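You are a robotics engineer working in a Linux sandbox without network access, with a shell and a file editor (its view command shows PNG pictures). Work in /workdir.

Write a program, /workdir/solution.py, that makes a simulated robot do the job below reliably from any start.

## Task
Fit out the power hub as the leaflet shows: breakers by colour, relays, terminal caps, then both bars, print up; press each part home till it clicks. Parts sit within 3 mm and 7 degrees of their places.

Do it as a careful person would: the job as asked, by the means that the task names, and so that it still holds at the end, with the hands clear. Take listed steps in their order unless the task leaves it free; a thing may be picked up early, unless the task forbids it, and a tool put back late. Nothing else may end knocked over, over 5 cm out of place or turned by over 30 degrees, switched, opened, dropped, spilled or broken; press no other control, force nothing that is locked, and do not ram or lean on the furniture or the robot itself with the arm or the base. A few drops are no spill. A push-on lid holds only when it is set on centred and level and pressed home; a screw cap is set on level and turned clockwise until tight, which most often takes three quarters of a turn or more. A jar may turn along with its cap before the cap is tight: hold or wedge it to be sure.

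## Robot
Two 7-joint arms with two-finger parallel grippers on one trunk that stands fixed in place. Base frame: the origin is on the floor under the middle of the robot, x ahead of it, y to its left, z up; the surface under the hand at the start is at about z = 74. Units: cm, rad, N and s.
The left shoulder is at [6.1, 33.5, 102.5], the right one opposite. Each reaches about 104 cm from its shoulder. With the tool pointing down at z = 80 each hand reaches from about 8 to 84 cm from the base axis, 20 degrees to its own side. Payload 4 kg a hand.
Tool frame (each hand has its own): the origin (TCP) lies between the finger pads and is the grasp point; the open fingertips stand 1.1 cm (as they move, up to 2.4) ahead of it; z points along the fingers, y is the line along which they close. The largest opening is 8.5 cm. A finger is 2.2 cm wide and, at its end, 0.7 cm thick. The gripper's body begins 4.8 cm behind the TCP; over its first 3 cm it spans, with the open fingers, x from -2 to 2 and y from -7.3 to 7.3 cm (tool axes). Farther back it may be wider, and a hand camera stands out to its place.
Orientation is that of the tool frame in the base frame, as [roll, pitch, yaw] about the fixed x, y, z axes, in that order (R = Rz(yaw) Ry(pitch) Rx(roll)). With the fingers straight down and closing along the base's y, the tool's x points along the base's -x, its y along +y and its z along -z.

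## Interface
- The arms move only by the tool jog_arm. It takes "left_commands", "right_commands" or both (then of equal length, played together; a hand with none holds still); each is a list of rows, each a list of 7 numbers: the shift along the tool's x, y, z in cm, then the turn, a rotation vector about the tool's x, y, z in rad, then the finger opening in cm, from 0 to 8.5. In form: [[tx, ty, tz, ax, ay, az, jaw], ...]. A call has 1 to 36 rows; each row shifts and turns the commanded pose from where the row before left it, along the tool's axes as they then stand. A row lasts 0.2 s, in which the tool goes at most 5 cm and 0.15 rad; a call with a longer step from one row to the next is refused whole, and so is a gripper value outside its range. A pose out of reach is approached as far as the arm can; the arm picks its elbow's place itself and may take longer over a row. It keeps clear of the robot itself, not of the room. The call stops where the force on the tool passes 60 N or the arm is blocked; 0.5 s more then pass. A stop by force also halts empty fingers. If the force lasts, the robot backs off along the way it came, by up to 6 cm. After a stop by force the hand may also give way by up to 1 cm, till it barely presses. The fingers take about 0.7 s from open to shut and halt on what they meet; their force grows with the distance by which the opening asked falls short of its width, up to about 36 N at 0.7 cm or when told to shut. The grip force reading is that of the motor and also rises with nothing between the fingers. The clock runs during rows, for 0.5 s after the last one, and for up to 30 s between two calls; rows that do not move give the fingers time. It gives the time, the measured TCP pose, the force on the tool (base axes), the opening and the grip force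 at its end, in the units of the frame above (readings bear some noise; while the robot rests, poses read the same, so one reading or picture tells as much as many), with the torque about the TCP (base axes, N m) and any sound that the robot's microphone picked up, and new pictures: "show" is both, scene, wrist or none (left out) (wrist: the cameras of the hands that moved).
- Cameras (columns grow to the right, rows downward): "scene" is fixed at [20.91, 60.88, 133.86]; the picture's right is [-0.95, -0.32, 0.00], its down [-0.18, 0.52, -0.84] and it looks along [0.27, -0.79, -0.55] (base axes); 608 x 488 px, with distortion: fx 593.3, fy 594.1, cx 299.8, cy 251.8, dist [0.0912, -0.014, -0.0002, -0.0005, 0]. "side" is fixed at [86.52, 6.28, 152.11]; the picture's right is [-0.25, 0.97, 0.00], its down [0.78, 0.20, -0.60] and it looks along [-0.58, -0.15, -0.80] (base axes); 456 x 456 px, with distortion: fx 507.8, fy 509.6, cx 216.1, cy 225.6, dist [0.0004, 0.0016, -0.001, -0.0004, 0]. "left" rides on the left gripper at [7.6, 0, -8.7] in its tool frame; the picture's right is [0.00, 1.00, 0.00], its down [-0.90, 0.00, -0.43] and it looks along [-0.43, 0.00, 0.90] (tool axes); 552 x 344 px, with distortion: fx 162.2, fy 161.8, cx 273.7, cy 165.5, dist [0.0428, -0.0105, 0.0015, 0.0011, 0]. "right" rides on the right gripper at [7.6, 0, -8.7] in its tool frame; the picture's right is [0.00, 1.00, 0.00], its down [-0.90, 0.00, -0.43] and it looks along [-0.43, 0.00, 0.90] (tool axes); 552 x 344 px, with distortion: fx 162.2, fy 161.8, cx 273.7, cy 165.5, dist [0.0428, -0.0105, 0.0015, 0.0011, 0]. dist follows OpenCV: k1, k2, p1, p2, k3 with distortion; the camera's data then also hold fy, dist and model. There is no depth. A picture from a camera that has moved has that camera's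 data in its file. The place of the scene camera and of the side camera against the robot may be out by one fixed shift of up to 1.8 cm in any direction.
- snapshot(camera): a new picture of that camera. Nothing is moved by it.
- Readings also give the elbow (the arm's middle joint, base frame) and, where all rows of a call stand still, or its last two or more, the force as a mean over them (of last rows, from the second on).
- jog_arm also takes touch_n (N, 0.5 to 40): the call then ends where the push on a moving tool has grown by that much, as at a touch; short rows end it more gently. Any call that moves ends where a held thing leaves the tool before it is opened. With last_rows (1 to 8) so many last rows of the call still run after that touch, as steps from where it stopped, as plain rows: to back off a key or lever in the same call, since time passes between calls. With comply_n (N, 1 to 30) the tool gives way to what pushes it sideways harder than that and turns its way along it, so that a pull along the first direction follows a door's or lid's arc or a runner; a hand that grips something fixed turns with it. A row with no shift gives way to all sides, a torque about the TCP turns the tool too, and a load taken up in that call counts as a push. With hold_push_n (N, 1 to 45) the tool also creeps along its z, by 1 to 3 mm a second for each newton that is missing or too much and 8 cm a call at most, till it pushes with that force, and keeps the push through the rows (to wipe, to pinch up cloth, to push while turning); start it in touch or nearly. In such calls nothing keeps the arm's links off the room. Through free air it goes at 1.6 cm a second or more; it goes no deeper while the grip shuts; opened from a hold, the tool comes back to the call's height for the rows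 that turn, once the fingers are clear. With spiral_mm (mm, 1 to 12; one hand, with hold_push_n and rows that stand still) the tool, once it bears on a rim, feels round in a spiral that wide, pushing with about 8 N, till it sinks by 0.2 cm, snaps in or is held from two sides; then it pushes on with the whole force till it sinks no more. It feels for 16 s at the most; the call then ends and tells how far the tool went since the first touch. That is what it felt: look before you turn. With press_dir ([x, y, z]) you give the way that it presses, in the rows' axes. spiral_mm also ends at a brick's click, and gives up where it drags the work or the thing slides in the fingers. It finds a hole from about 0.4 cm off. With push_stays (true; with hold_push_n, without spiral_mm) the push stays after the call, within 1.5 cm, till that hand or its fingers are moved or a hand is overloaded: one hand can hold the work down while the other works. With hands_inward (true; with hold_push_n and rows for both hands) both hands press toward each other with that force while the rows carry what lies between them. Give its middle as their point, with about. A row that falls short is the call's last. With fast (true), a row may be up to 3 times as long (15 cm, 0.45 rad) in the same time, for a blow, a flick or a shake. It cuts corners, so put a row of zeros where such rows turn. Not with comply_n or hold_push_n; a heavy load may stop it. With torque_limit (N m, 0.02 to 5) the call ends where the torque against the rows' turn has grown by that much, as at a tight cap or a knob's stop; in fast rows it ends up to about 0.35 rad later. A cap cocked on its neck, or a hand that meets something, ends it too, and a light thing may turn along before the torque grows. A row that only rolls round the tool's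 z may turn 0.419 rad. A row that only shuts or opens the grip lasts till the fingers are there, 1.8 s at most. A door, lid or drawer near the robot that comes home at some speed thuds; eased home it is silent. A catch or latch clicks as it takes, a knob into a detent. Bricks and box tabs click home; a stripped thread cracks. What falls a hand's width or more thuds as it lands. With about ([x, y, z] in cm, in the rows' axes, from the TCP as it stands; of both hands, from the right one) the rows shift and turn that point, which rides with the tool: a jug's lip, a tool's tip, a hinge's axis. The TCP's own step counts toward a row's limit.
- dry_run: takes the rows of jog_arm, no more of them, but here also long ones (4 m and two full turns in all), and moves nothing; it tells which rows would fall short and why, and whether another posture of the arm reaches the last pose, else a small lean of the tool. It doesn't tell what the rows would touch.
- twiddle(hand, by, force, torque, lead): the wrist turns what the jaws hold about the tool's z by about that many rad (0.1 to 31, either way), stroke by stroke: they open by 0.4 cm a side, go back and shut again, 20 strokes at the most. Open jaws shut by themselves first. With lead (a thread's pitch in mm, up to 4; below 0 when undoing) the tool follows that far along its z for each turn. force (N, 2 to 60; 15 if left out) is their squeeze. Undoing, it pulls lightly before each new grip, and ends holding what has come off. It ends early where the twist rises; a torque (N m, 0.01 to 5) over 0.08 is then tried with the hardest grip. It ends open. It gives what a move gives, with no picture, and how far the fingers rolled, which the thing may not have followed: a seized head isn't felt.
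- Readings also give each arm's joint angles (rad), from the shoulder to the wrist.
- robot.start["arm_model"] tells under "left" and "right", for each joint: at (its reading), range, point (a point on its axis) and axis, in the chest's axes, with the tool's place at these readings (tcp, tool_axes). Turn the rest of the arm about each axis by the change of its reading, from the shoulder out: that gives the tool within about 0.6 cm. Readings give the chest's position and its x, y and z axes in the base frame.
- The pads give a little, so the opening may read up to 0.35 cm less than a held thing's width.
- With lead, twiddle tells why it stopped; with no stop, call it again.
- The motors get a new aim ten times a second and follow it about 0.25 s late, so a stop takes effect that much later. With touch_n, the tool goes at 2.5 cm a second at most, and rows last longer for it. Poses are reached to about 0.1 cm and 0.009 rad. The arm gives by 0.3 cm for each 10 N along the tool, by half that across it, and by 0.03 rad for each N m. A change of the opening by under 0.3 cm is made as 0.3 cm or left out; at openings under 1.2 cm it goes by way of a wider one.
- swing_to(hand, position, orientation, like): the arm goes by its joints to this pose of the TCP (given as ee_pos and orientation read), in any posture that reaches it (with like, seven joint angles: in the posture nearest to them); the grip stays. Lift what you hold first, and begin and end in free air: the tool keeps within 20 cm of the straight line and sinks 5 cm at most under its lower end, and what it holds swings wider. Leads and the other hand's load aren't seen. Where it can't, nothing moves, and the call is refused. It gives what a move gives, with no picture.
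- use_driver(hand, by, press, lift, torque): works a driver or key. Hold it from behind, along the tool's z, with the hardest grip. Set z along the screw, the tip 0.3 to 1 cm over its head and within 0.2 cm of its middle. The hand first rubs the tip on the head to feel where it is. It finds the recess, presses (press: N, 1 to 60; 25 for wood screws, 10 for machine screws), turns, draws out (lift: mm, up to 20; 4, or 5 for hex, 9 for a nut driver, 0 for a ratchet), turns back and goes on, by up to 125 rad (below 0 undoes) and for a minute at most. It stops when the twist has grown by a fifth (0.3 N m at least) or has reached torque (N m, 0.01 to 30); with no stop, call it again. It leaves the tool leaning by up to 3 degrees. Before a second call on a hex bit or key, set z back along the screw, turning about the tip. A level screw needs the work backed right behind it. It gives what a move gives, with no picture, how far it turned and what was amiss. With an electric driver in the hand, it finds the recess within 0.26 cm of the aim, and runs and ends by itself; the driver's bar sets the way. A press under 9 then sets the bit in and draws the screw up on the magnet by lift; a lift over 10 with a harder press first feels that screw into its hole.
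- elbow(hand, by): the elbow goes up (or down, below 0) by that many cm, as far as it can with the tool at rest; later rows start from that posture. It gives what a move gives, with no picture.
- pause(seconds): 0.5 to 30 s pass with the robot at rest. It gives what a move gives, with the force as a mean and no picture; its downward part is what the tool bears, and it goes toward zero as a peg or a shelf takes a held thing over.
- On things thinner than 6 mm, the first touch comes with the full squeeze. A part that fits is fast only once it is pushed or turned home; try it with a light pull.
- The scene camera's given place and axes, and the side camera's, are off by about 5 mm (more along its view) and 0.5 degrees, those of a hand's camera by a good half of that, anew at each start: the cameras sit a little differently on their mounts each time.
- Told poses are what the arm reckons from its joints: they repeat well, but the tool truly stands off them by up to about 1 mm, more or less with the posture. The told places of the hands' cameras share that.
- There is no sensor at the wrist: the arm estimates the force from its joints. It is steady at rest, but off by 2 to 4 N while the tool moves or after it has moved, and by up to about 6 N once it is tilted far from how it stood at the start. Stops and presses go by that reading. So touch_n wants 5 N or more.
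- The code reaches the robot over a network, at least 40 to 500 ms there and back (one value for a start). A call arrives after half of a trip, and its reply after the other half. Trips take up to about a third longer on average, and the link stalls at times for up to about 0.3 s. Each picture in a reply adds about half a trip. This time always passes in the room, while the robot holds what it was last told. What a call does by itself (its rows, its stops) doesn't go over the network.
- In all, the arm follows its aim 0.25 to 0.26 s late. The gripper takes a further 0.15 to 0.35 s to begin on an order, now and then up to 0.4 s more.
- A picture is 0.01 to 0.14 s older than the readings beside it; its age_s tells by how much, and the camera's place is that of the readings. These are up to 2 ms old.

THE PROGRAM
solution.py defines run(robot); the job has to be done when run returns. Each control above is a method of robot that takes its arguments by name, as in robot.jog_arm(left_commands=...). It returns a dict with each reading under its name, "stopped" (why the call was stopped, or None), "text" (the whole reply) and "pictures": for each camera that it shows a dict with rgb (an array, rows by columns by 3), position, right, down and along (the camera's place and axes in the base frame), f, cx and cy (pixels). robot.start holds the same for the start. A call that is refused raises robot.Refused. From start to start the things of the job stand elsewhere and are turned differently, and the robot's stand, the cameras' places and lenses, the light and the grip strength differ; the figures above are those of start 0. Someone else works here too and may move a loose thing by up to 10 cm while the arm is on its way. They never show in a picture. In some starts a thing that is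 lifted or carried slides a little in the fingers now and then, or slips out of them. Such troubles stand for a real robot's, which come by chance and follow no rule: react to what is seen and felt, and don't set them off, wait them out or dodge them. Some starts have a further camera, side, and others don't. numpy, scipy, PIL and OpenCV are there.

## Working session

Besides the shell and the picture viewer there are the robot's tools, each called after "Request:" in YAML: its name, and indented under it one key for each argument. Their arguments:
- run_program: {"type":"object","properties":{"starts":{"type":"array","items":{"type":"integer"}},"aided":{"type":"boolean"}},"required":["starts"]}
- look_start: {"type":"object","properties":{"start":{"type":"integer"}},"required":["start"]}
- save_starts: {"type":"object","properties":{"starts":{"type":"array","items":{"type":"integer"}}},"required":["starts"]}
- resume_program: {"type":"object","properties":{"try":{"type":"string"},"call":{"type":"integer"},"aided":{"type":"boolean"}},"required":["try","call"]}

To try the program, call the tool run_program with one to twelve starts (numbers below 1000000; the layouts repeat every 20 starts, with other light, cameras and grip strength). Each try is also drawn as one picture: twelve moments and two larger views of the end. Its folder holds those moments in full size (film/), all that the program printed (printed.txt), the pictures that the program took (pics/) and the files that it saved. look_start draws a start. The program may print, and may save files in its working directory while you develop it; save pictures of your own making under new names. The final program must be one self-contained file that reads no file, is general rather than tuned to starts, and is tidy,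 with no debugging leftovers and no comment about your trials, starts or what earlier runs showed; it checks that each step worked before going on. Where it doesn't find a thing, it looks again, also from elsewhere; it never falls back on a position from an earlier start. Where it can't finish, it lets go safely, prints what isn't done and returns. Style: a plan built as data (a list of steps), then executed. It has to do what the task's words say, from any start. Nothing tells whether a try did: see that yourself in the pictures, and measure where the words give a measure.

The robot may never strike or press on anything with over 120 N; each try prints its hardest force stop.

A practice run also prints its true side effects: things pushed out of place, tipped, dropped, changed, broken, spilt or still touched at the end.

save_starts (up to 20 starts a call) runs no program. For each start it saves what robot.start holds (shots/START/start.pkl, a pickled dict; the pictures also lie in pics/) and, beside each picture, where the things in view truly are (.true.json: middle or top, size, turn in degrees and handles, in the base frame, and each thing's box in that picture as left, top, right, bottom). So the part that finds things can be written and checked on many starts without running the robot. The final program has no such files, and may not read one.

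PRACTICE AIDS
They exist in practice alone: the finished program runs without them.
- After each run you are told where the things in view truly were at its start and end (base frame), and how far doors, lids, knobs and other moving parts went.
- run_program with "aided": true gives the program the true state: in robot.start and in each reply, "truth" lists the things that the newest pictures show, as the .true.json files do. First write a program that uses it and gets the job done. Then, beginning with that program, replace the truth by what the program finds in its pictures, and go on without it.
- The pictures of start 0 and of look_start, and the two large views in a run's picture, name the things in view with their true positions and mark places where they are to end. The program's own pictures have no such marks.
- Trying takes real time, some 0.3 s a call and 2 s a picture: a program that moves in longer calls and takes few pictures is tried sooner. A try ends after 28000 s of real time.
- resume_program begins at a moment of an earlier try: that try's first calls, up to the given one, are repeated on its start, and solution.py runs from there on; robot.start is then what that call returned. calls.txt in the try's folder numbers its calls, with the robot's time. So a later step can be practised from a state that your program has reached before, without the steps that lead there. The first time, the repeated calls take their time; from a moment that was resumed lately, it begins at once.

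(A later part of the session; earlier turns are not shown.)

```bash
cd /workdir; ls; wc -l src/*.py dev/*.py; cat src/a_head.py src/b_hub.py
```

```text
dev
pics
runs
shots
solution.py
src
start0
v
    87 src/a_head.py
   206 src/b_hub.py
   355 src/c_parts.py
   162 src/c_stray.py
   414 src/d_arm.py
   531 src/e_job.py
    39 dev/base.py
     7 dev/build.py
    38 dev/col.py
    44 dev/collect.py
    18 dev/drops.py
    24 dev/fallen.py
    30 dev/geo.py
    43 dev/harness.py
    30 dev/hubc.py
    17 dev/hubz.py
    10 dev/leaf.py
    42 dev/lib.py
    17 dev/mont.py
     9 dev/show.py
    12 dev/t1.py
     9 dev/t10.py
    16 dev/t11.py
    24 dev/t12.py
    24 dev/t13.py
    10 dev/t14.py
    17 dev/t15.py
    35 dev/t16.py
    32 dev/t17.py
    13 dev/t18.py
    17 dev/t19.py
     8 dev/t2.py
    14 dev/t20.py
    17 dev/t21.py
    24 dev/t22.py
    32 dev/t3.py
    10 dev/t4.py
    28 dev/t5.py
    17 dev/t6.py
    13 dev/t7.py
     9 dev/t8.py
    10 dev/t9.py
  2514 total
"""Fit out the power hub as its leaflet shows: breakers, relays, terminal caps, bars.

Lengths are in cm, angles in rad. The hub's own frame has u toward its far row
and v toward the terminals.
"""
import re
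from collections import namedtuple
from functools import lru_cache
from itertools import combinations, product

import cv2
import numpy as np
from scipy.optimize import least_squares, linear_sum_assignment
from scipy.spatial.transform import Rotation

# ------------------------------------------------------------------ the kit

TABLE = 74.0
DECK = TABLE + 3.2                      # top face of the hub
RACK = TABLE + 1.9                      # top face of a parts rack
PLATE = TABLE + 0.4                     # the hub's base plate
HUB_HALF = np.array([5.6, 12.0])
PLATE_HALF = np.array([6.9, 13.3])
NEAR, FAR = -3.0, 3.0                   # u of the two rows
BREAKER_V = (1.0, -1.4, -3.8, -6.2, -8.6)
RELAY_V, STUD_V, BAR_V = 6.2, 10.3, -3.8
BAR_HOLE = 7.0                          # from the middle of a bar to each hole

# size: the body along u, v and z as it sits on the hub; blades: what stands out below it;
# rest, mouth, home: height of the body's top where it is laid out, where the part meets
# the mouth of its seat and where it is home; bite: how far down it the fingertips reach;
# enter: how far it is led into its seat before it is let go.
Kind = namedtuple("Kind", "name size blades rest mouth home bite enter")
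BREAKER = Kind("breaker", (2.9, 0.9, 2.2), 1.2, RACK + 2.2, DECK + 3.4, DECK + 2.2, 1.0, 0.65)
RELAY = Kind("relay", (2.6, 2.6, 2.5), 1.2, RACK + 2.5, DECK + 3.7, DECK + 2.5, 1.0, 0.65)
CAP = Kind("cap", (2.2, 2.2, 2.0), 0.0, TABLE + 2.0, DECK + 3.3, DECK + 2.0, 1.2, 0.8)
BAR = Kind("bar", (1.6, 15.8, 1.0), 0.0, TABLE + 1.0, DECK + 4.2, DECK + 3.3, 0.8, 0.7)
KIND_OF = {"orange": BREAKER, "green": BREAKER, "yellow": BREAKER, "blue": RELAY,
           "red": CAP, "black": CAP, "white": BAR}

Seat = namedtuple("Seat", "colour u v")
LEAFLET = [
    [Seat(c, NEAR, v) for c, v in zip(("orange", "green", "orange", "yellow", "green"), BREAKER_V)],
    [Seat(c, FAR, v) for c, v in zip(("yellow", "orange", "green", "orange", "yellow"), BREAKER_V)],
    [Seat("blue", FAR, RELAY_V), Seat("blue", NEAR, RELAY_V)],
    [Seat("red", FAR, STUD_V), Seat("black", NEAR, STUD_V)],
    [Seat("white", FAR, BAR_V), Seat("white", NEAR, BAR_V)],
]

# Dark slits on the hub's deck (u, v, length), and the middles of its printed marks.
SLITS = ([(u + du, v, 0.85) for u in (NEAR, FAR) for du in (-0.8, 0.8) for v in BREAKER_V]
         + [(u + du, RELAY_V + dv, 0.7) for u in (NEAR, FAR) for du in (-0.65, 0.65) for dv in (-0.8, 0.8)])
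PRINTS = ([(u, v) for u in (-4.9, 4.9) for v in BREAKER_V]
          + [(0.0, v) for v in (6.9, 5.5, -0.8, -2.0, -3.2, -4.5, -5.8, -7.0)]
          + [(-1.1, STUD_V), (1.1, STUD_V)])

UP = np.array([0.0, 0.0, 1.0])
AROUND = np.arange(12) * np.pi / 6


def spin(yaw):
    c, s = np.cos(yaw), np.sin(yaw)
    return np.array([(c, -s, 0), (s, c, 0), (0, 0, 1)])


def turn_onto(a, b):
    """The least turn that brings one unit vector onto another."""
    return Rotation.from_rotvec(np.cross(a, b) / np.sinc(np.arccos(np.clip(a @ b, -1, 1)) / np.pi)).as_matrix()


def wrap(angle, period=2 * np.pi):
    return (angle + period / 2) % period - period / 2


def ramp(x, zero, one):
    return np.clip((x - zero) / (one - zero), 0.0, 1.0)


class Hub(namedtuple("Hub", "x y yaw")):
    def point(self, u, v, z=DECK):
        c, s = np.cos(self.yaw), np.sin(self.yaw)
        return np.stack(np.broadcast_arrays(self.x + c * u - s * v, self.y + s * u + c * v, z), -1)

    def local(self, point):
        d = np.asarray(point)[..., :2] - (self.x, self.y)
        return d @ spin(self.yaw)[:2, :2]


# ------------------------------------------------------------------ pictures

class View:
    """A picture with its camera; fix is the shift and turn by which the camera's mount is off."""

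    def __init__(self, picture, fix=np.zeros(6), white=np.ones(3)):
        self.picture, self.white = picture, white
        left, _, right = np.linalg.svd(np.array([picture[k] for k in ("right", "down", "along")], float))
        told = left @ right
        self.axes = Rotation.from_rotvec(fix[3:]).as_matrix() @ told
        self.origin = np.asarray(picture["position"], float) + fix[:3] @ told
        self.focal = np.array([picture["f"], picture.get("fy", picture["f"])])
        self.centre = np.array([picture["cx"], picture["cy"]])
        self.dist = np.asarray(picture.get("dist", np.zeros(5)), float)
        self.covered = np.zeros(picture["rgb"].shape[:2], np.uint8)
        self._rgb = None

    @property
    def rgb(self):
        if self._rgb is None:
            self._rgb = (self.picture["rgb"] / self.white).astype(np.float32)
        return self._rgb

    def project(self, points):
        q = (np.asarray(points, float) - self.origin) @ self.axes.T
        x, y = np.moveaxis(q[..., :2] / np.maximum(q[..., 2:], 1e-3), -1, 0)
        r2 = x * x + y * y
        k1, k2, p1, p2, k3 = self.dist
        bounded = np.minimum(r2, 4.5)
        gain = 1 + bounded * (k1 + bounded * (k2 + bounded * k3))
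        bent = np.stack([x * gain + 2 * p1 * x * y + p2 * (r2 + 2 * x * x),
                         y * gain + 2 * p2 * x * y + p1 * (r2 + 2 * y * y)], -1)
        return np.where(r2[..., None] < 4.5, bent * self.focal + self.centre, -999.0)

    def sample(self, image, pixels, outside=0.0):
        """The image at an array (rows, columns, 2) of pixel places."""
        return cv2.remap(image, pixels.astype(np.float32), None, cv2.INTER_LINEAR, borderValue=(outside,) * 4)

    def cover(self, corners):
        """Leave out of account what lies within the outline of these points."""
        pixels = self.project(corners)
        if pixels.min() > -900:
            hull = cv2.convexHull(np.round(pixels).astype(np.int32))
            cv2.fillConvexPoly(self.covered, hull, 1)
            cv2.polylines(self.covered, [hull], True, 1, 3)

    def unhidden(self, pixels):
        """Which pixels lie in the part of the picture that neither the fingers nor other things cover."""
        x, y = np.moveaxis((pixels - self.centre) / self.focal, -1, 0)
        height, width = self.picture["rgb"].shape[:2]
        inside = (pixels > 2).all(-1) & (pixels[..., 0] < width - 3) & (pixels[..., 1] < height - 3)
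        columns, rows = np.moveaxis(np.clip(np.round(pixels), 0, (width - 1, height - 1)).astype(int), -1, 0)
        return inside & (y < 0.06 + 0.3 * ramp(np.abs(x), 0.6, 1.0)) & (self.covered[rows, columns] == 0)


def grid(low, high, step):
    return np.meshgrid(*(np.arange(a, b + step / 2, step) for a, b in zip(low, high)), indexing="ij")


def peak(score):
    """Place of a score map's highest value, finer than its cells, and that value."""
    at = np.array(np.unravel_index(score.argmax(), score.shape))
    fine = at.astype(float)
    for axis, step in enumerate(np.eye(2, dtype=int)):
        if not 0 < at[axis] < score.shape[axis] - 1:
            return fine, 0.0
        a, b, c = (score[tuple(at + k * step)] for k in (-1, 0, 1))
        fine[axis] += 0.5 * (a - c) / min(a - 2 * b + c, -1e-9)
    return fine, float(score.max())


# ------------------------------------------------------------------ finding the hub

DECK_CELL = 0.04
DECK_REACH = HUB_HALF + 1.2
DECK_U, DECK_V = grid(-DECK_REACH, DECK_REACH, DECK_CELL)


def drawn_slits():
    image = np.zeros(DECK_U.shape, np.float32)
    for u, v, length in SLITS:
        image += (ramp(np.abs(DECK_U - u), length / 2 + 0.02, length / 2 - 0.02)
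                  * ramp(np.abs(DECK_V - v), 0.11, 0.07))
    return cv2.GaussianBlur(image, (0, 0), 0.09 / DECK_CELL)


def deck_marks(view, hub):
    """The deck as from above, with its dark marks bright; nan where it can't be seen."""
    pixels = view.project(hub.point(DECK_U, DECK_V))
    grey = cv2.GaussianBlur(view.sample(view.rgb, pixels).mean(2), (0, 0), 1.0)
    ground = cv2.morphologyEx(grey, cv2.MORPH_CLOSE, np.ones((19, 19), np.uint8))
    return np.where(view.unhidden(pixels), 1 - grey / (ground + 1), np.nan).astype(np.float32)


def match_marks(view, hub, pattern, marks, search=0.3, least=0.75):
    """Those of the marks (u, v) that the view shows, and where they seem to lie on the deck."""
    image = deck_marks(view, hub)
    half, slack = round(0.62 / DECK_CELL), round(search / DECK_CELL)
    known, seen = [], []
    for mark in marks:
        i, j = np.round((np.array(mark[:2]) + DECK_REACH) / DECK_CELL).astype(int)
        wide = half + slack
        window = image[max(i - wide, 0):i + wide + 1, max(j - wide, 0):j + wide + 1]
        if window.shape != (2 * wide + 1,) * 2 or np.isnan(window).any():
            continue
        patch = pattern[i - half:i + half + 1, j - half:j + half + 1]
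        at, score = peak(cv2.matchTemplate(window, patch, cv2.TM_CCOEFF_NORMED))
        if score > least:
            known.append(mark[:2])
            seen.append(mark[:2] + (at - slack) * DECK_CELL)
    return np.reshape(known, (-1, 2)), np.reshape(seen, (-1, 2))


def shifted_hub(hub, known, seen, about=(0.0, 0.0), stiffness=4.0):
    """The hub's pose that brings the marks to where they were seen, and how many agree.

    A camera nearer or farther than told swells the deck; the pose is exact at the place about.
    """
    target = hub.point(*seen.T)[:, :2]

    def misfit(x):
        apart = Hub(*(hub + x[:3])).point(*(known + x[3] * (known - about)).T)[:, :2] - target
        return np.r_[apart.ravel(), x[2:] * stiffness]

    start = np.r_[-np.median(misfit(np.zeros(4))[:-2].reshape(-1, 2), 0), 0.0, 0.0]
    x = least_squares(misfit, start, loss="soft_l1", f_scale=0.03).x
    agreeing = np.linalg.norm(misfit(x)[:-2].reshape(-1, 2), axis=1) < 0.12
    return Hub(*(hub + x[:3])), int(agreeing.sum())


def lock_on_hub(view, hub):
    """A rough pose of the hub made exact by its slits, and how many of them confirm it."""
    pattern, slack = drawn_slits(), round(1.1 / DECK_CELL)
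    best = (-1.0, hub)
    for turn in (0.0, -0.03, 0.03, -0.06, 0.06):
        turned = hub._replace(yaw=hub.yaw + turn)
        image = np.nan_to_num(deck_marks(view, turned))
        at, score = peak(cv2.matchTemplate(image, pattern[slack:-slack, slack:-slack], cv2.TM_CCOEFF_NORMED))
        if score > best[0]:
            best = (score, Hub(*turned.point(*(at - slack) * DECK_CELL)[:2], turned.yaw))
    known, seen = match_marks(view, best[1], pattern, SLITS, search=0.42, least=0.6)
    return shifted_hub(best[1], known, seen, stiffness=0.5) if len(known) >= 6 else (hub, 0)


def guess_hub(view, count=4):
    """Rough poses of things that look like the hub: a grey deck in a dark rim on wood."""
    cell = 0.3
    x, y = grid((20, -45), (100, 45), cell)
    pixels = view.project(np.dstack([x, y, np.full(x.shape, DECK)]))
    rgb, seen = view.sample(view.rgb, pixels) + 4, view.unhidden(pixels)
    warmth, light = np.log(rgb[..., 0] / rgb[..., 2]), rgb.mean(2)
    wood_warmth, wood_light = np.percentile(warmth[seen], 75), np.percentile(light[seen], 75)
    neutral = ramp(wood_warmth - warmth, 0.2, 0.4) * seen
    deck = (neutral * ramp(light / wood_light, 0.45, 0.65) * ramp(light / wood_light, 1.45, 1.25)).astype(np.float32)
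    wood = (ramp(wood_warmth - warmth, 0.3, 0.15) * seen).astype(np.float32)
    yaws = np.arange(-0.6, 0.61, 0.06)
    scores = []
    for yaw in yaws:
        u, v = np.moveaxis(np.abs(Hub(0, 0, yaw).local(np.dstack(grid((-18, -18), (18, 18), cell)))), -1, 0)
        out = np.maximum(u - HUB_HALF[0], v - HUB_HALF[1])
        inner, rim, outer = (mask.astype(np.float32) / mask.sum()
                             for mask in (out < 0, (out > 0) & (out < 1.2), (out > 1.8) & (out < 3.2)))
        scores.append(cv2.filter2D(deck, -1, inner - rim, borderType=cv2.BORDER_CONSTANT)
                      + 0.5 * cv2.filter2D(wood, -1, outer, borderType=cv2.BORDER_CONSTANT))
    scores, guesses = np.array(scores), []
    for _ in range(count):
        k, i, j = np.unravel_index(scores.argmax(), scores.shape)
        guesses.append(Hub(x[i, j], y[i, j], yaws[k]))
        scores[:, np.hypot(x - x[i, j], y - y[i, j]) < 1.5] = 0
    return guesses


def calibrate(pictures, hub):
    """The camera's mounting error and the hub's pose from several views, or None if they disagree."""
    pattern, sightings = drawn_slits(), []
    for picture in pictures:
        view = View(picture)
        rough, count = lock_on_hub(view, hub)
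        if count >= 8:
            known, seen = match_marks(view, rough, pattern, SLITS, search=0.42)
            sightings.append((picture, known, view.project(rough.point(*seen.T))))
    if len(sightings) < 3:
        return None

    def pixel_errors(x):
        errors = []
        for (picture, known, pixels), sag in zip(sightings, x[9:].reshape(-1, 3)):
            errors.append(View(picture, x[:6]).project(Hub(*x[6:9]).point(*known.T) + sag) - pixels)
        return np.concatenate(errors).ravel()

    def misfit(x):
        return np.r_[pixel_errors(x) / 0.25, x[:3] / 0.5, x[3:6] / 0.008, x[9:] / 0.04]

    x = least_squares(misfit, np.r_[np.zeros(6), hub, np.zeros(3 * len(sightings))]).x
    x = least_squares(misfit, x, loss="soft_l1", f_scale=2.0).x
    if np.median(np.abs(pixel_errors(x))) > 0.5:
        return None
    return x[:6], Hub(*x[6:9])


def deck_white(views, hub):
    """The camera's colour cast, from the grey of the deck."""
    pixels = [view.project(hub.point(*grid((-4.5, -9), (4.5, 9), 0.5))) for view in views]
    grey = np.median(np.concatenate([view.sample(view.rgb, at)[view.unhidden(at)] for view, at in zip(views, pixels)]), 0)
    return grey / grey.mean()
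```

```bash
cd /workdir; cat src/c_parts.py src/c_stray.py
```

```text
# ------------------------------------------------------------------ finding the parts

class Part(namedtuple("Part", "colour centre axes")):
    """A part's body: its middle, and its u, v and z axes as columns."""

    @property
    def kind(self):
        return KIND_OF[self.colour]

    @property
    def yaw(self):
        level = 0 if abs(self.axes[2, 0]) < 0.7 else 1
        return np.arctan2(self.axes[1, level], self.axes[0, level]) - level * np.pi / 2

    @property
    def top(self):
        return self.centre + self.axes[:, 2] * self.kind.size[2] / 2

    @property
    def foot(self):
        """Height of the part's lowest point."""
        return self.place(np.r_[self.corners(), self.blade_tips()])[:, 2].min()

    @property
    def stands(self):
        return self.axes[2, 2] > 0.995

    def place(self, points):
        return self.centre + np.asarray(points) @ self.axes.T

    def moved(self, twist):
        return Part(self.colour, self.centre + twist[:3], Rotation.from_rotvec(twist[3:]).as_matrix() @ self.axes)

    def corners(self):
        half = np.array(self.kind.size) / 2
        if self.kind is CAP:
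            around = np.arange(24) * np.pi / 12
            return np.array([(r * np.cos(a), r * np.sin(a), z) for a in around
                             for r, z in ((half[0], -half[2]), (half[0], half[2] - 0.15), (half[0] - 0.1, half[2]))])
        return half * CUBE

    def blade_tips(self):
        return 0.6 * self.corners() * (1, 1, 0) - (0, 0, self.kind.size[2] / 2 + self.kind.blades)


Sighting = namedtuple("Sighting", "worth part")
Box = namedtuple("Box", "centre axes half")
CUBE = np.array([(a, b, c) for a in (-1, 1) for b in (-1, 1) for c in (-1, 1)])


def clearance(points, boxes):
    """How far the points stay from the boxes; below 0 if one lies inside."""
    least = np.inf
    for box in boxes:
        beyond = np.abs((points - box.centre) @ box.axes) - box.half
        least = min(least, (np.linalg.norm(np.maximum(beyond, 0), axis=1) + np.minimum(beyond.max(1), 0)).min())
    return least


def upright(colour, xy, top, yaw):
    return Part(colour, np.r_[xy[:2], top - KIND_OF[colour].size[2] / 2], spin(yaw))


def colour_map(view, colour):
    """For each pixel, from 0 to 1, how much it has this colour."""
    hue, sat, val = np.moveaxis(cv2.cvtColor(cv2.GaussianBlur(view.rgb, (0, 0), 0.5), cv2.COLOR_RGB2HSV), -1, 0)
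    hue = (hue + 60) % 360 - 60

    def band(a, b, c, d):
        return ramp(hue, a, b) * ramp(hue, d, c)

    wood = band(26, 31, 43, 47) * ramp(sat, 0.25, 0.33) * ramp(sat, 0.66, 0.58)
    light = val / (np.median(val[wood > 0.5]) if (wood > 0.5).sum() > 200 else 170.0)
    lit, glare = ramp(val, 12, 25), ramp(light, 0.6, 0.9)
    maps = {
        "wood": lambda: band(22, 26, 45, 52) * ramp(sat, 0.25, 0.35) * ramp(sat, 0.8, 0.68) * ramp(light, 0.2, 0.35),
        "orange": lambda: lit * np.maximum(band(8, 12, 24, 28) * ramp(sat, 0.62, 0.76),
                                           band(8, 11, 20, 24) * ramp(sat, 0.35, 0.45) * ramp(light, 0.9, 1.1)),
        "yellow": lambda: lit * np.maximum(band(35, 40, 55, 65) * ramp(sat, 0.58, 0.72),
                                           band(42, 45, 55, 65) * ramp(sat, 0.35, 0.45) * ramp(light, 1.0, 1.15)),
        "green": lambda: lit * band(65, 95, 160, 175) * ramp(sat + 0.12 * glare, 0.18, 0.32),
        "blue": lambda: lit * band(185, 205, 250, 270) * ramp(sat + 0.1 * glare, 0.16, 0.28),
        "red": lambda: lit * band(-25, -15, 8, 15) * ramp(sat + 0.2 * glare, 0.38, 0.52),
        "black": lambda: ramp(light, 0.75, 0.55) * cv2.dilate(
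            ramp(light, 0.62, 0.48) * ramp(sat * light, 0.13, 0.08) * ramp(sat, 0.45, 0.33), np.ones((3, 3))),
        "white": lambda: ramp(light, 0.55, 0.75) * ramp(sat, 0.28, 0.18),
    }
    return maps[colour]().astype(np.float32)


def outline(view, part, spacing=0.15, corners=None):
    """Points of the part's outline in its own frame, with their pixels and outward normals."""
    corners = part.corners() if corners is None else corners
    q = (part.place(corners) - view.origin) @ view.axes.T
    flat = q[:, :2] / np.maximum(q[:, 2:], 1.0)
    hull = corners[cv2.convexHull((flat * 1000).astype(np.float32), returnPoints=False).ravel()]
    points, ahead = [], []
    for a, b in zip(hull, np.roll(hull, -1, 0)):
        length = np.linalg.norm(b - a)
        count = int(min(max(length / spacing, 1), 40))
        along = a + np.outer((np.arange(count) + 0.5) / count, b - a)
        points.append(along)
        ahead.append(along + 0.01 * (b - a) / length)
    points = np.concatenate(points)
    pixels = view.project(part.place(points))
    tangent = view.project(part.place(np.concatenate(ahead))) - pixels
    return points, pixels, tangent[:, ::-1] * (1, -1) / (np.linalg.norm(tangent, axis=1, keepdims=True) + 1e-9)


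def edges(view, part):
    """As outline, with the rim of the face that is uppermost, which light and shade seldom blur."""
    corners, up = part.corners(), np.round(part.axes[2] / np.abs(part.axes[2]).max() * 0.501)
    face = corners[corners @ up > (corners @ up).max() - 0.01]
    rims = [outline(view, part)] + ([outline(view, part, corners=face)] if len(face) >= 4 else [])
    return [np.concatenate(column) for column in zip(*rims)]


def likeness(view, part, tint, wood=None):
    """How well the part's outline encloses the colour, from 0 to 1; with wood, it must lie on wood."""
    pixels = outline(view, part, 0.5)[1]
    if view.unhidden(pixels).mean() < 0.4 or pixels.min() < -200:
        return 0.0
    low = np.maximum(pixels.min(0).astype(int) - 7, 0)
    high = np.minimum(pixels.max(0).astype(int) + 9, tint.shape[::-1])
    window = np.s_[low[1]:high[1], low[0]:high[0]]
    fine = np.zeros(((high - low) * 4)[::-1], np.uint8)
    cv2.fillConvexPoly(fine, cv2.convexHull(np.round((pixels - low) * 4 + 1.5).astype(np.int32)), 255)
    inside = cv2.resize(fine, tuple(high - low), interpolation=cv2.INTER_AREA) / 255.0
    seen = view.unhidden(np.dstack(np.meshgrid(np.arange(low[0], high[0]), np.arange(low[1], high[1]))))
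    away = cv2.distanceTransform((inside < 0.5).astype(np.uint8), cv2.DIST_L2, 3)
    near, colour = seen & (away < 4), tint[window]
    score = np.minimum(inside, colour)[near].sum() / (np.maximum(inside, colour)[near].sum() + 1e-6)
    ring = seen & (away > 2.5) & (away < 6.5)
    if wood is not None and ring.any():
        score *= ramp(wood[window][ring].mean(), *((0.1, 0.35) if part.kind.blades else (0.3, 0.7)))
    return float(score)


def edge_offsets(view, tint, pixels, normals, reach):
    """How far along each normal the colour's edge lies, and how clear it is."""
    steps = np.arange(-reach - 2, reach + 2.1, 0.5)
    rays = pixels[:, None] + normals[:, None] * steps[None, :, None]
    rgb, colour = view.sample(view.rgb, rays), view.sample(tint, rays)
    change = np.linalg.norm(rgb[:, 4:] - rgb[:, :-4], axis=2)
    leaves = np.clip(colour[:, :-8] - colour[:, 8:], 0, 1)
    crest = (change[:, 2:-2] >= change[:, 1:-3]) & (change[:, 2:-2] >= change[:, 3:-1])
    merit = crest * np.sqrt(change[:, 2:-2]) * (leaves + 0.1) * np.exp(-0.5 * (steps[4:-4] / reach) ** 2)
    best, each = merit.argmax(1), np.arange(len(pixels))
    a, b, c = (change[each, best + 2 + k] for k in (-1, 0, 1))
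    offset = steps[best + 4] + 0.25 * np.clip((a - c) / np.minimum(a - 2 * b + c, -1e-6), -1, 1)
    return offset, ramp(b, 10, 40) * (0.3 + 0.7 * leaves[each, best]) * crest[each, best]


def search_edges(view, part, tint, shifts, turns):
    """The part after that shift and turn which lay its edges best on the picture's."""
    best = (-1.0, part)
    for twist in turns:
        turned = part.moved(twist)
        points, _, normals = edges(view, turned)
        pixels = view.project(turned.place(points) + shifts[:, None])
        inner, outer = pixels - 1.3 * normals, pixels + 1.3 * normals
        change = np.linalg.norm(view.sample(view.rgb, inner) - view.sample(view.rgb, outer), axis=2)
        merit = np.sqrt(np.minimum(change, 90)) * (0.25 + view.sample(tint, pixels - 2.0 * normals))
        facing = np.stack([np.clip(normals @ way, 0, 1) ** 2 for way in ((1, 0), (-1, 0), (0, 1), (0, -1))], 1)
        score = np.log(merit @ facing / (facing.sum(0) + 1e-6) + 0.5).sum(1)
        if score.max() > best[0]:
            best = (score.max(), turned._replace(centre=turned.centre + shifts[score.argmax()]))
    return best[1]


def fit_outline(views, tints, part, freedoms, reaches=(4.0, 2.5, 1.5), between_fingers=False):
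    """The part moved onto its outline in the pictures, and the share of the outline that agrees.

    freedoms: the twists (shift, turn) by which it may be off, each as long as it is likely to be.
    """
    freedoms = np.array(freedoms, float)
    x, agreeing = np.zeros(len(freedoms)), 0.0
    for reach in reaches:
        rims, weights, in_sight = [], [], 0
        for view, tint in zip(views, tints):
            points, pixels, normals = edges(view, part.moved(x @ freedoms))
            offset, weight = edge_offsets(view, tint, pixels, normals, reach)
            seen = np.ones(len(pixels), bool) if between_fingers else view.unhidden(pixels)
            rims.append((view, points, pixels + normals * offset[:, None], normals))
            weights.append(weight * seen)
            in_sight += seen.sum()
        weight = np.concatenate(weights)

        def across(y):
            moved = part.moved(y @ freedoms)
            return np.concatenate([((view.project(moved.place(points)) - target) * normals).sum(1)
                                   for view, points, target, normals in rims])

        for _ in range(4):
            error = across(x)
            slope = np.array([(across(x + 0.01 * e) - error) / 0.01 for e in np.eye(len(x))]).T
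            trust = weight / (1 + (error / (0.35 * reach)) ** 2) / 0.6 ** 2
            x = x - np.linalg.solve(slope.T @ (slope * trust[:, None]) + np.eye(len(x)), slope.T @ (trust * error) + x)
        agreeing = ((np.abs(error) < 0.9) & (weight > 0.15)).sum() / max(in_sight, 1)
    return part.moved(x @ freedoms), float(agreeing)


def shift(direction, by):
    return np.r_[np.asarray(direction) * by, 0, 0, 0]


def turn(axis, by):
    return np.r_[0, 0, 0, np.asarray(axis) * by]


LEVEL_FREEDOMS = (shift((1, 0, 0), 1.0), shift((0, 1, 0), 1.0), turn(UP, 0.3))


def colour_spots(views, tints, kind, points):
    """Those of a level grid of points at which the colour gathers, as (strength, point), the best first."""
    cell, pixels = np.linalg.norm(points[1, 0] - points[0, 0]), [view.project(points) for view in views]
    seen = np.array([view.unhidden(at) for view, at in zip(views, pixels)])
    colour = np.array([view.sample(tint, at) for view, tint, at in zip(views, tints, pixels)])
    flat = (((colour * seen).sum(0) / np.maximum(seen.sum(0), len(views) / 2)) ** len(views)).astype(np.float32)
    if kind is BAR:
        responses = []
        for yaw in np.arange(0, np.pi, np.pi / 36):
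            a, b = np.moveaxis(np.abs(Hub(0, 0, yaw).local(np.dstack(grid((-9.6,) * 2, (9.6,) * 2, cell)))), -1, 0)
            inner, outer = (a < 0.7) & (b < 7.8), (a < 1.9) & (b < 9.2) & ((a > 1.3) | (b > 8.3))
            responses.append(cv2.filter2D(flat, -1, (inner / inner.sum() - outer / outer.sum()).astype(np.float32)))
        response = np.max(responses, 0) / 0.45
    else:
        response = (cv2.GaussianBlur(flat, (0, 0), 0.6 / cell) - cv2.GaussianBlur(flat, (0, 0), 1.8 / cell)) / 0.17
    tops = (response >= cv2.dilate(response, np.ones((11, 11), np.uint8))) & (response > 0.4)
    return sorted(zip(response[tops], points[tops]), key=lambda spot: -spot[0])[:14]


def bench(hub, height):
    return hub.point(*grid((-36, -42), (18, 42), 0.2), height)


def best_guess(view, tint, poses):
    return max(poses, key=lambda part: likeness(view, part, tint))


def find_parts(view, colour, hub):
    """The loose parts of a colour that the view shows, as (likeness, part)."""
    kind, tint, wood = KIND_OF[colour], colour_map(view, colour), colour_map(view, "wood")
    turns = {BREAKER: np.arange(12) / 12, RELAY: np.arange(4) / 8, CAP: [0.0], BAR: np.arange(36) / 36}[kind]
    found = []
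    for strength, spot in colour_spots([view], [tint], kind, bench(hub, kind.rest - kind.size[2] / 2)):
        if strength < 1:
            break
        part = best_guess(view, tint, [upright(colour, spot, kind.rest, np.pi * t) for t in turns])
        part, _ = fit_outline([view], [tint], part, LEVEL_FREEDOMS)
        found.append((likeness(view, part, tint, wood), relay_by_its_print(view, part) if kind is RELAY else part))
    return found


def relay_by_its_print(view, part):
    """The relay turned so that the two lines printed on it run along its v axis."""
    across, along = grid((-0.1, -0.9), (0.1, 0.9), 0.05)
    strip = np.dstack([across, along, np.full(along.shape, RELAY.size[2] / 2)])
    return min((part, part.moved(turn(UP, np.pi / 2))),
               key=lambda relay: view.sample(view.rgb, view.project(relay.place(strip))).mean())


def look_closely(view, part):
    """A part that was seen from afar, as a near view shows it: (likeness, part)."""
    tint = colour_map(view, part.colour)
    most, step = {BREAKER: (0.6, 0.06), RELAY: (0.8, 0.08), CAP: (0.0, 1.0), BAR: (0.12, 0.015)}[part.kind]
    shifts = np.dstack(grid((-1.2, -1.2), (1.2, 1.2), 0.1)).reshape(-1, 2) @ np.eye(2, 3)
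    part = search_edges(view, part, tint, shifts, [turn(UP, by) for by in np.arange(-most, most + 0.001, step)])
    part, _ = fit_outline([view], [tint], part, LEVEL_FREEDOMS, (1.5, 1.5))
    if part.kind is RELAY:
        part = relay_by_its_print(view, part)
    return likeness(view, part, tint), part


def look_at_gripped(view, part, tool):
    """A part on which the fingers have just shut: halfway between where it was thought and is seen to be."""
    x, y, z = tool.T
    freedoms = (shift(x, 0.12), shift(y, 0.03), shift(z, 0.015), turn(y, 0.01 if part.stands else 0.05), turn(UP, 0.005))
    seen, agreeing = fit_outline([view], [colour_map(view, part.colour)], part, freedoms, (3.0, 2.0, 1.5), between_fingers=True)
    look_at_gripped.log = f"{agreeing:.2f} {((seen.centre - part.centre) @ tool).round(2)} turn {(Rotation.from_matrix(seen.axes @ part.axes.T).as_rotvec() @ tool).round(3)}"  #dev
    return seen._replace(centre=(seen.centre + part.centre) / 2) if agreeing > 0.4 else part


def look_at_carried(view, part, tool):
    """A held part as the view shows it; it may have slid down between the fingers."""
    x, y, _ = tool.T
    tint = colour_map(view, part.colour)
    freedoms = (shift(UP, 0.15), shift(x, 0.03), shift(y, 0.03), turn(y, 0.015), turn(UP, 0.005))
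    fits = [fit_outline([view], [tint], part.moved(shift(UP, -slid)), freedoms, (2.5, 2.0, 1.5), between_fingers=True)
            for slid in (0.0, 0.3, 0.6)]
    seen, agreeing = max(fits, key=lambda fit: fit[1] - 0.1 * abs(fit[0].centre[2] - part.centre[2]))
    slid = part.centre[2] - seen.centre[2]
    look_at_carried.log = f"{agreeing:.2f} shift {((seen.centre - part.centre) @ tool).round(2)} turn {(Rotation.from_matrix(seen.axes @ part.axes.T).as_rotvec() @ tool).round(3)}"  #dev
    return seen.moved(shift(UP, slid * ramp(slid, 0.3, 0.1))) if agreeing > 0.35 else part


def rack_of(parts):
    """The rack in which most of these parts stand in a row, or None."""
    places = np.array([part.centre[:2] for part in parts])
    row = []
    for a, b in combinations(places, 2):
        across = np.abs((places - a) @ ((b - a)[::-1] * (1, -1))) / (np.linalg.norm(b - a) + 1e-9)
        row = max(row, places[across < 0.45], key=len)
    if len(row) < 3:
        return None
    along = np.linalg.svd(row - row.mean(0))[2][0]
    reach = (row - row.mean(0)) @ along
    middle = row.mean(0) + along * (reach.max() + reach.min()) / 2
    return Box(np.r_[middle, (TABLE + RACK) / 2], spin(np.arctan2(-along[0], along[1])),
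               np.array([2.3, np.ptp(reach) / 2 + 3.0, (RACK - TABLE) / 2]))


def squared_in_rack(part, racks):
    """A part that stands in one of the racks, with the rack's yaw, which is known more exactly."""
    for rack in reversed(racks):
        off = wrap(np.arctan2(rack.axes[1, 0], rack.axes[0, 0]) - part.yaw, np.pi)
        if part.kind.blades and abs(off) < 0.1 and clearance(part.place(part.blade_tips()), [rack]) < 0:
            return part.moved(turn(UP, off))
    return part


def rack_came_along(before, after, part, lift):
    """Whether the rack round a part has risen with the hand between the two views."""
    u, v = grid((-3.0, -5.5), (3.0, 5.5), 0.1)
    points = part.place(np.dstack([u, v, np.full(u.shape, RACK - part.centre[2])]))
    for view, by in ((before, 0.0), (after, lift)):
        view.cover(part.place(np.r_[part.corners(), part.blade_tips()]) + by)
    pixels = [view.project(at) for view, at in ((before, points), (after, points), (after, points + lift))]
    seen = before.unhidden(pixels[0]) & after.unhidden(pixels[1]) & after.unhidden(pixels[2])
    was, stayed, rose = (view.sample(cv2.GaussianBlur(view.rgb, (0, 0), 1.0), at)[seen] + 10
                         for view, at in zip((before, after, after), pixels))
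    rack_came_along.log = int(seen.sum()), np.log(rose / was).std().round(3), np.log(stayed / was).std().round(3)  #dev
    return seen.sum() > 300 and np.log(rose / was).std() < 0.8 * np.log(stayed / was).std()


def top_seen(view, part):
    """How much of the part's top has its colour in the view; 1 if it can't be seen."""
    half = np.array(part.kind.size) / 2
    u, v = grid(-0.6 * half[:2], 0.6 * half[:2], 0.1)
    pixels = view.project(part.place(np.dstack([u, v, np.full(u.shape, half[2])])))
    seen = view.unhidden(pixels)
    return float(view.sample(colour_map(view, part.colour), pixels)[seen].mean()) if seen.mean() > 0.5 else 1.0


def leaflet_foot(views, hub):
    """Where the wood ends behind the hub: the u and the yaw of the leaflet's lower edge."""
    u, v = grid((7.6, -16), (24, 16), 0.25)
    wood = np.zeros(u.shape)
    for view in views:
        cover_obstacles(view, hub_boxes(hub), hub.point(8, 0, TABLE))
        pixels = view.project(hub.point(u, v, TABLE))
        wood += (view.sample(colour_map(view, "wood"), pixels) - 0.3) * view.unhidden(pixels)
    edges = product(np.arange(9, 21, 0.2), np.arange(-0.5, 0.51, 0.015))
    return max(edges, key=lambda edge: wood[u < edge[0] - np.tan(edge[1]) * v].sum())


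# ------------------------------------------------------------------ a part that has fallen or been moved

ALL_FREEDOMS = tuple(shift(axis, 0.7) for axis in np.eye(3)) + tuple(turn(axis, 0.25) for axis in np.eye(3))
ON_EACH_FACE = [np.roll(np.eye(3), k, 1) for k in range(3)]
BLADES = {BREAKER: ([(u, 0.0) for u in (-0.8, 0.8)], 0.36),                         # places (u, v), half width
          RELAY: ([(u, v) for u in (-0.65, 0.65) for v in (-0.8, 0.8)], 0.28)}


def cover_obstacles(view, boxes, point):
    """Leave out of the view those things that may stand between its camera and the point."""
    for box in boxes:
        corners = box.centre + (box.half * CUBE) @ box.axes.T
        nearest = box.centre + box.axes @ np.clip((point - box.centre) @ box.axes, -box.half, box.half)
        if corners[:, 2].max() > point[2] + 0.3 and (nearest - point)[:2] @ (view.origin - point)[:2] > 0:
            view.cover(np.maximum(corners, (-np.inf, -np.inf, point[2])))


def lying_poses(colour, centre, tilts=()):
    """The part on each of its faces and at each yaw: flat, and propped up by the tilts."""
    faces, yaws = {BREAKER: (3, np.arange(15) / 15), RELAY: (1, np.arange(8) / 16),
                   CAP: (2, np.arange(12) / 12), BAR: (2, np.arange(45) / 45)}[KIND_OF[colour]]
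    props = [np.eye(3)] + [Rotation.from_euler(axis, tilt).as_matrix() for axis in "xy" for tilt in tilts]
    return [Part(colour, centre, spin(np.pi * yaw) @ prop @ face)
            for face in ON_EACH_FACE[:faces] for yaw in yaws for prop in props]


def climb(part, score):
    """The part shifted and turned, step by step, as long as its score rises."""
    best, turn_by = score(part), 0.04 if part.kind is BAR else 0.15
    for size in (1.0, 0.5):
        for _ in range(5):
            before = best
            steps = [shift(axis, 0.4) for axis in np.eye(3)] + [turn(axis, turn_by) for axis in part.axes.T]
            for step in steps:
                for way in (size, -size):
                    moved = part.moved(way * step)
                    rating = score(moved)
                    if rating > best:
                        best, part = rating, moved
                        break
            if best == before:
                break
    return part


def laid_flat(part):
    """The part with a face exactly level, if one nearly is; else None."""
    nearest = np.abs(part.axes[2]).argmax()
    axis = part.axes[:, nearest] * np.sign(part.axes[2, nearest])
    if part.kind is CAP and nearest != 2:
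        axis = UP - part.axes[:, 2] * part.axes[2, 2]
    return part.moved(turn(np.cross(axis, UP), 1.0)) if axis[2] > np.cos(0.12) else None


def blades_seen(views, part):
    """How clearly the views show blades where the part would have them; None if they would be hidden."""
    places, half_width = BLADES[part.kind]
    roots = np.array([(u, v, -part.kind.size[2] / 2 - out) for u, v in places for out in (0.3, 0.5, 0.7, 0.9)])
    ridges = []
    for view in views:
        middle, further, side = (view.project(part.place(roots + by)) for by in ((0, 0, 0), (0, 0, -0.1), (half_width, 0, 0)))
        normal = (further - middle)[:, ::-1] * (1, -1) / (np.linalg.norm(further - middle, axis=1, keepdims=True) + 1e-9)
        beside = normal * (np.abs(((side - middle) * normal).sum(1, keepdims=True)) + 2.0)
        on, left, right = view.sample(view.rgb, np.array([middle, middle + beside, middle - beside]))
        ridge = np.sqrt(np.clip(((on - left) * (on - right)).sum(1), 0, None)) / (on.mean(1) + left.mean(1) + 20)
        body = cv2.convexHull(view.project(part.place(part.corners())).astype(np.float32))
        clear = [cv2.pointPolygonTest(body, tuple(pixel), True) < -1.5 for pixel in middle]
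        facing = part.axes[:, 2] @ (view.origin - part.place(roots[0])) < 0
        ridges += list(np.minimum(ridge, 0.5)[view.unhidden(middle) & (facing | np.array(clear))])
    return np.mean(ridges) if len(ridges) > len(roots) else None


def face_samples(views, part, points, way):
    """For each view that sees the part's top (way 1) or bottom (-1): how squarely, and the grey at the points."""
    spots = part.place(np.c_[points, np.full(len(points), way * part.kind.size[2] / 2)])
    for view in views:
        gaze = view.origin - spots.mean(0)
        square, pixels = way * part.axes[:, 2] @ gaze / np.linalg.norm(gaze), view.project(spots)
        if square > 0.25 and view.unhidden(pixels).mean() > 0.7:
            yield square, view.sample(view.rgb, pixels[None])[0].mean(1)


def bore_seen(views, part, way):
    """How much darker the middle of one end of a cap is than its rim."""
    circles = np.concatenate([np.c_[np.cos(AROUND), np.sin(AROUND)] * radius for radius in (0.4, 0.95)])
    seen = [(square, 1 - np.median(grey[:12]) / (np.median(grey[12:]) + 2))
            for square, grey in face_samples(views, part, circles, way)]
    return np.average([dark for _, dark in seen], weights=[square for square, _ in seen]) if seen else 0.2


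def print_seen(views, part, way):
    """How mottled the top or bottom of a relay or bar is, and how far all views agree on the pattern."""
    strip = grid((-0.9, -0.9), (0.9, 0.9), 0.1) if part.kind is RELAY else grid((-0.3, -4.5), (0.3, 4.5), 0.1)
    seen = list(face_samples(views, part, np.dstack(strip).reshape(-1, 2), way))
    if not seen:
        return 0.07, 0.0
    weights, greys = [square for square, _ in seen], np.array([grey / (grey.mean() + 10) for _, grey in seen])
    mottled = np.average(greys.std(1), weights=weights)
    return mottled, np.average(greys, 0, weights).std() / (mottled + 0.02) * (len(seen) >= 3)


def right_way_round(views, part, boxes):
    """Of the poses that fill the same space, the one that fits the part's blades, bore or print."""
    def evidence(turned):
        kind = turned.kind
        if kind is CAP:
            return bore_seen(views, turned, -1)
        if kind is BAR:
            return print_seen(views, turned, 1)[0]
        if turned.foot < TABLE - 0.5:
            return -1.0
        plugged = turned.axes[2, 2] > 0.95 and clearance(turned.place(turned.blade_tips()), boxes) < -0.3
        borne = plugged or min(abs(turned.foot - level) for level in (TABLE, RACK, DECK)) < 0.35
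        blades = None if plugged else blades_seen(views, turned)
        (top, flat), (bottom, _) = (print_seen(views, turned, way) if kind is RELAY else (0, 0) for way in (1, -1))
        printed = min(top, 0.25) + min(bottom, 0.25) + 0.3 * ramp(flat, 0.62, 0.8) * ramp(top, 0.12, 0.2)
        return (0.09 if blades is None else blades) + printed + 0.1 * borne

    alike = Rotation.create_group("O").as_matrix() if part.kind is RELAY else (np.eye(3), np.diag((1, -1, -1)))
    ranked = sorted(((evidence(part._replace(axes=part.axes @ way)), k) for k, way in enumerate(alike)), reverse=True)  #dev
    right_way_round.log = [round(float(e), 2) for e, _ in ranked[::4 if part.kind is RELAY else 1][:3]]  #dev
    return max((part._replace(axes=part.axes @ way) for way in alike), key=evidence)


def locate(views, colour, near, boxes):
    """The part that lies in any pose near a place, from several views: (likeness, part)."""
    kind, tints = KIND_OF[colour], [colour_map(view, colour) for view in views]
    reach = 14.0 if kind is BAR else 7.0
    u, v = grid((-reach,) * 2, (reach,) * 2, 0.2)
    spots = []
    for height in np.arange(TABLE + 0.5, DECK + 4.0, 0.5):
        level = colour_spots(views, tints, kind, Hub(*near[:2], 0.0).point(u, v, height))
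        spots += [spot for spot in level if np.linalg.norm((spot[1] - near)[:2]) < 4.5][:1]
    if not spots:
        return 0.0, None
    centres = [centre for _, centre in sorted(spots, key=lambda spot: -spot[0])[:6]]
    for view in views:
        cover_obstacles(view, boxes, centres[0])

    def score(part):
        return np.mean([likeness(view, part, tint) for view, tint in zip(views, tints)])

    guesses = sorted((max(lying_poses(colour, centre), key=score) for centre in centres), key=score, reverse=True)[:3]
    guesses = [climb(guess, score) for guess in guesses]
    tilts = (0.3, -0.3) if kind is BAR else (0.4, 0.8, -0.4)
    propped = sorted(lying_poses(colour, max(guesses, key=score).centre, tilts), key=score, reverse=True)[:4]
    guesses += [climb(guess, score) for guess in propped]
    fits = [fit_outline(views, tints, guess, ALL_FREEDOMS, (3.0, 2.0, 1.5)) for guess in guesses]
    part, agreeing = max(fits, key=lambda fit: score(fit[0]) + fit[1])
    flat = laid_flat(part)
    if flat:
        part, agreeing = fit_outline(views, tints, flat, LEVEL_FREEDOMS + (shift(UP, 0.3),), (1.5,))
    part = right_way_round(views, part, boxes)
    for level in (TABLE, RACK, DECK):
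        if flat and abs(part.foot - level) < 0.3:
            part = part.moved(shift(UP, level - part.foot))
    if kind is RELAY and part.axes[2, 2] > 0.9:
        part = relay_by_its_print(views[0], part)
    locate.log = f"{score(part):.2f} {agreeing:.2f}"  #dev
    return (score(part) + agreeing) / 2, part
```

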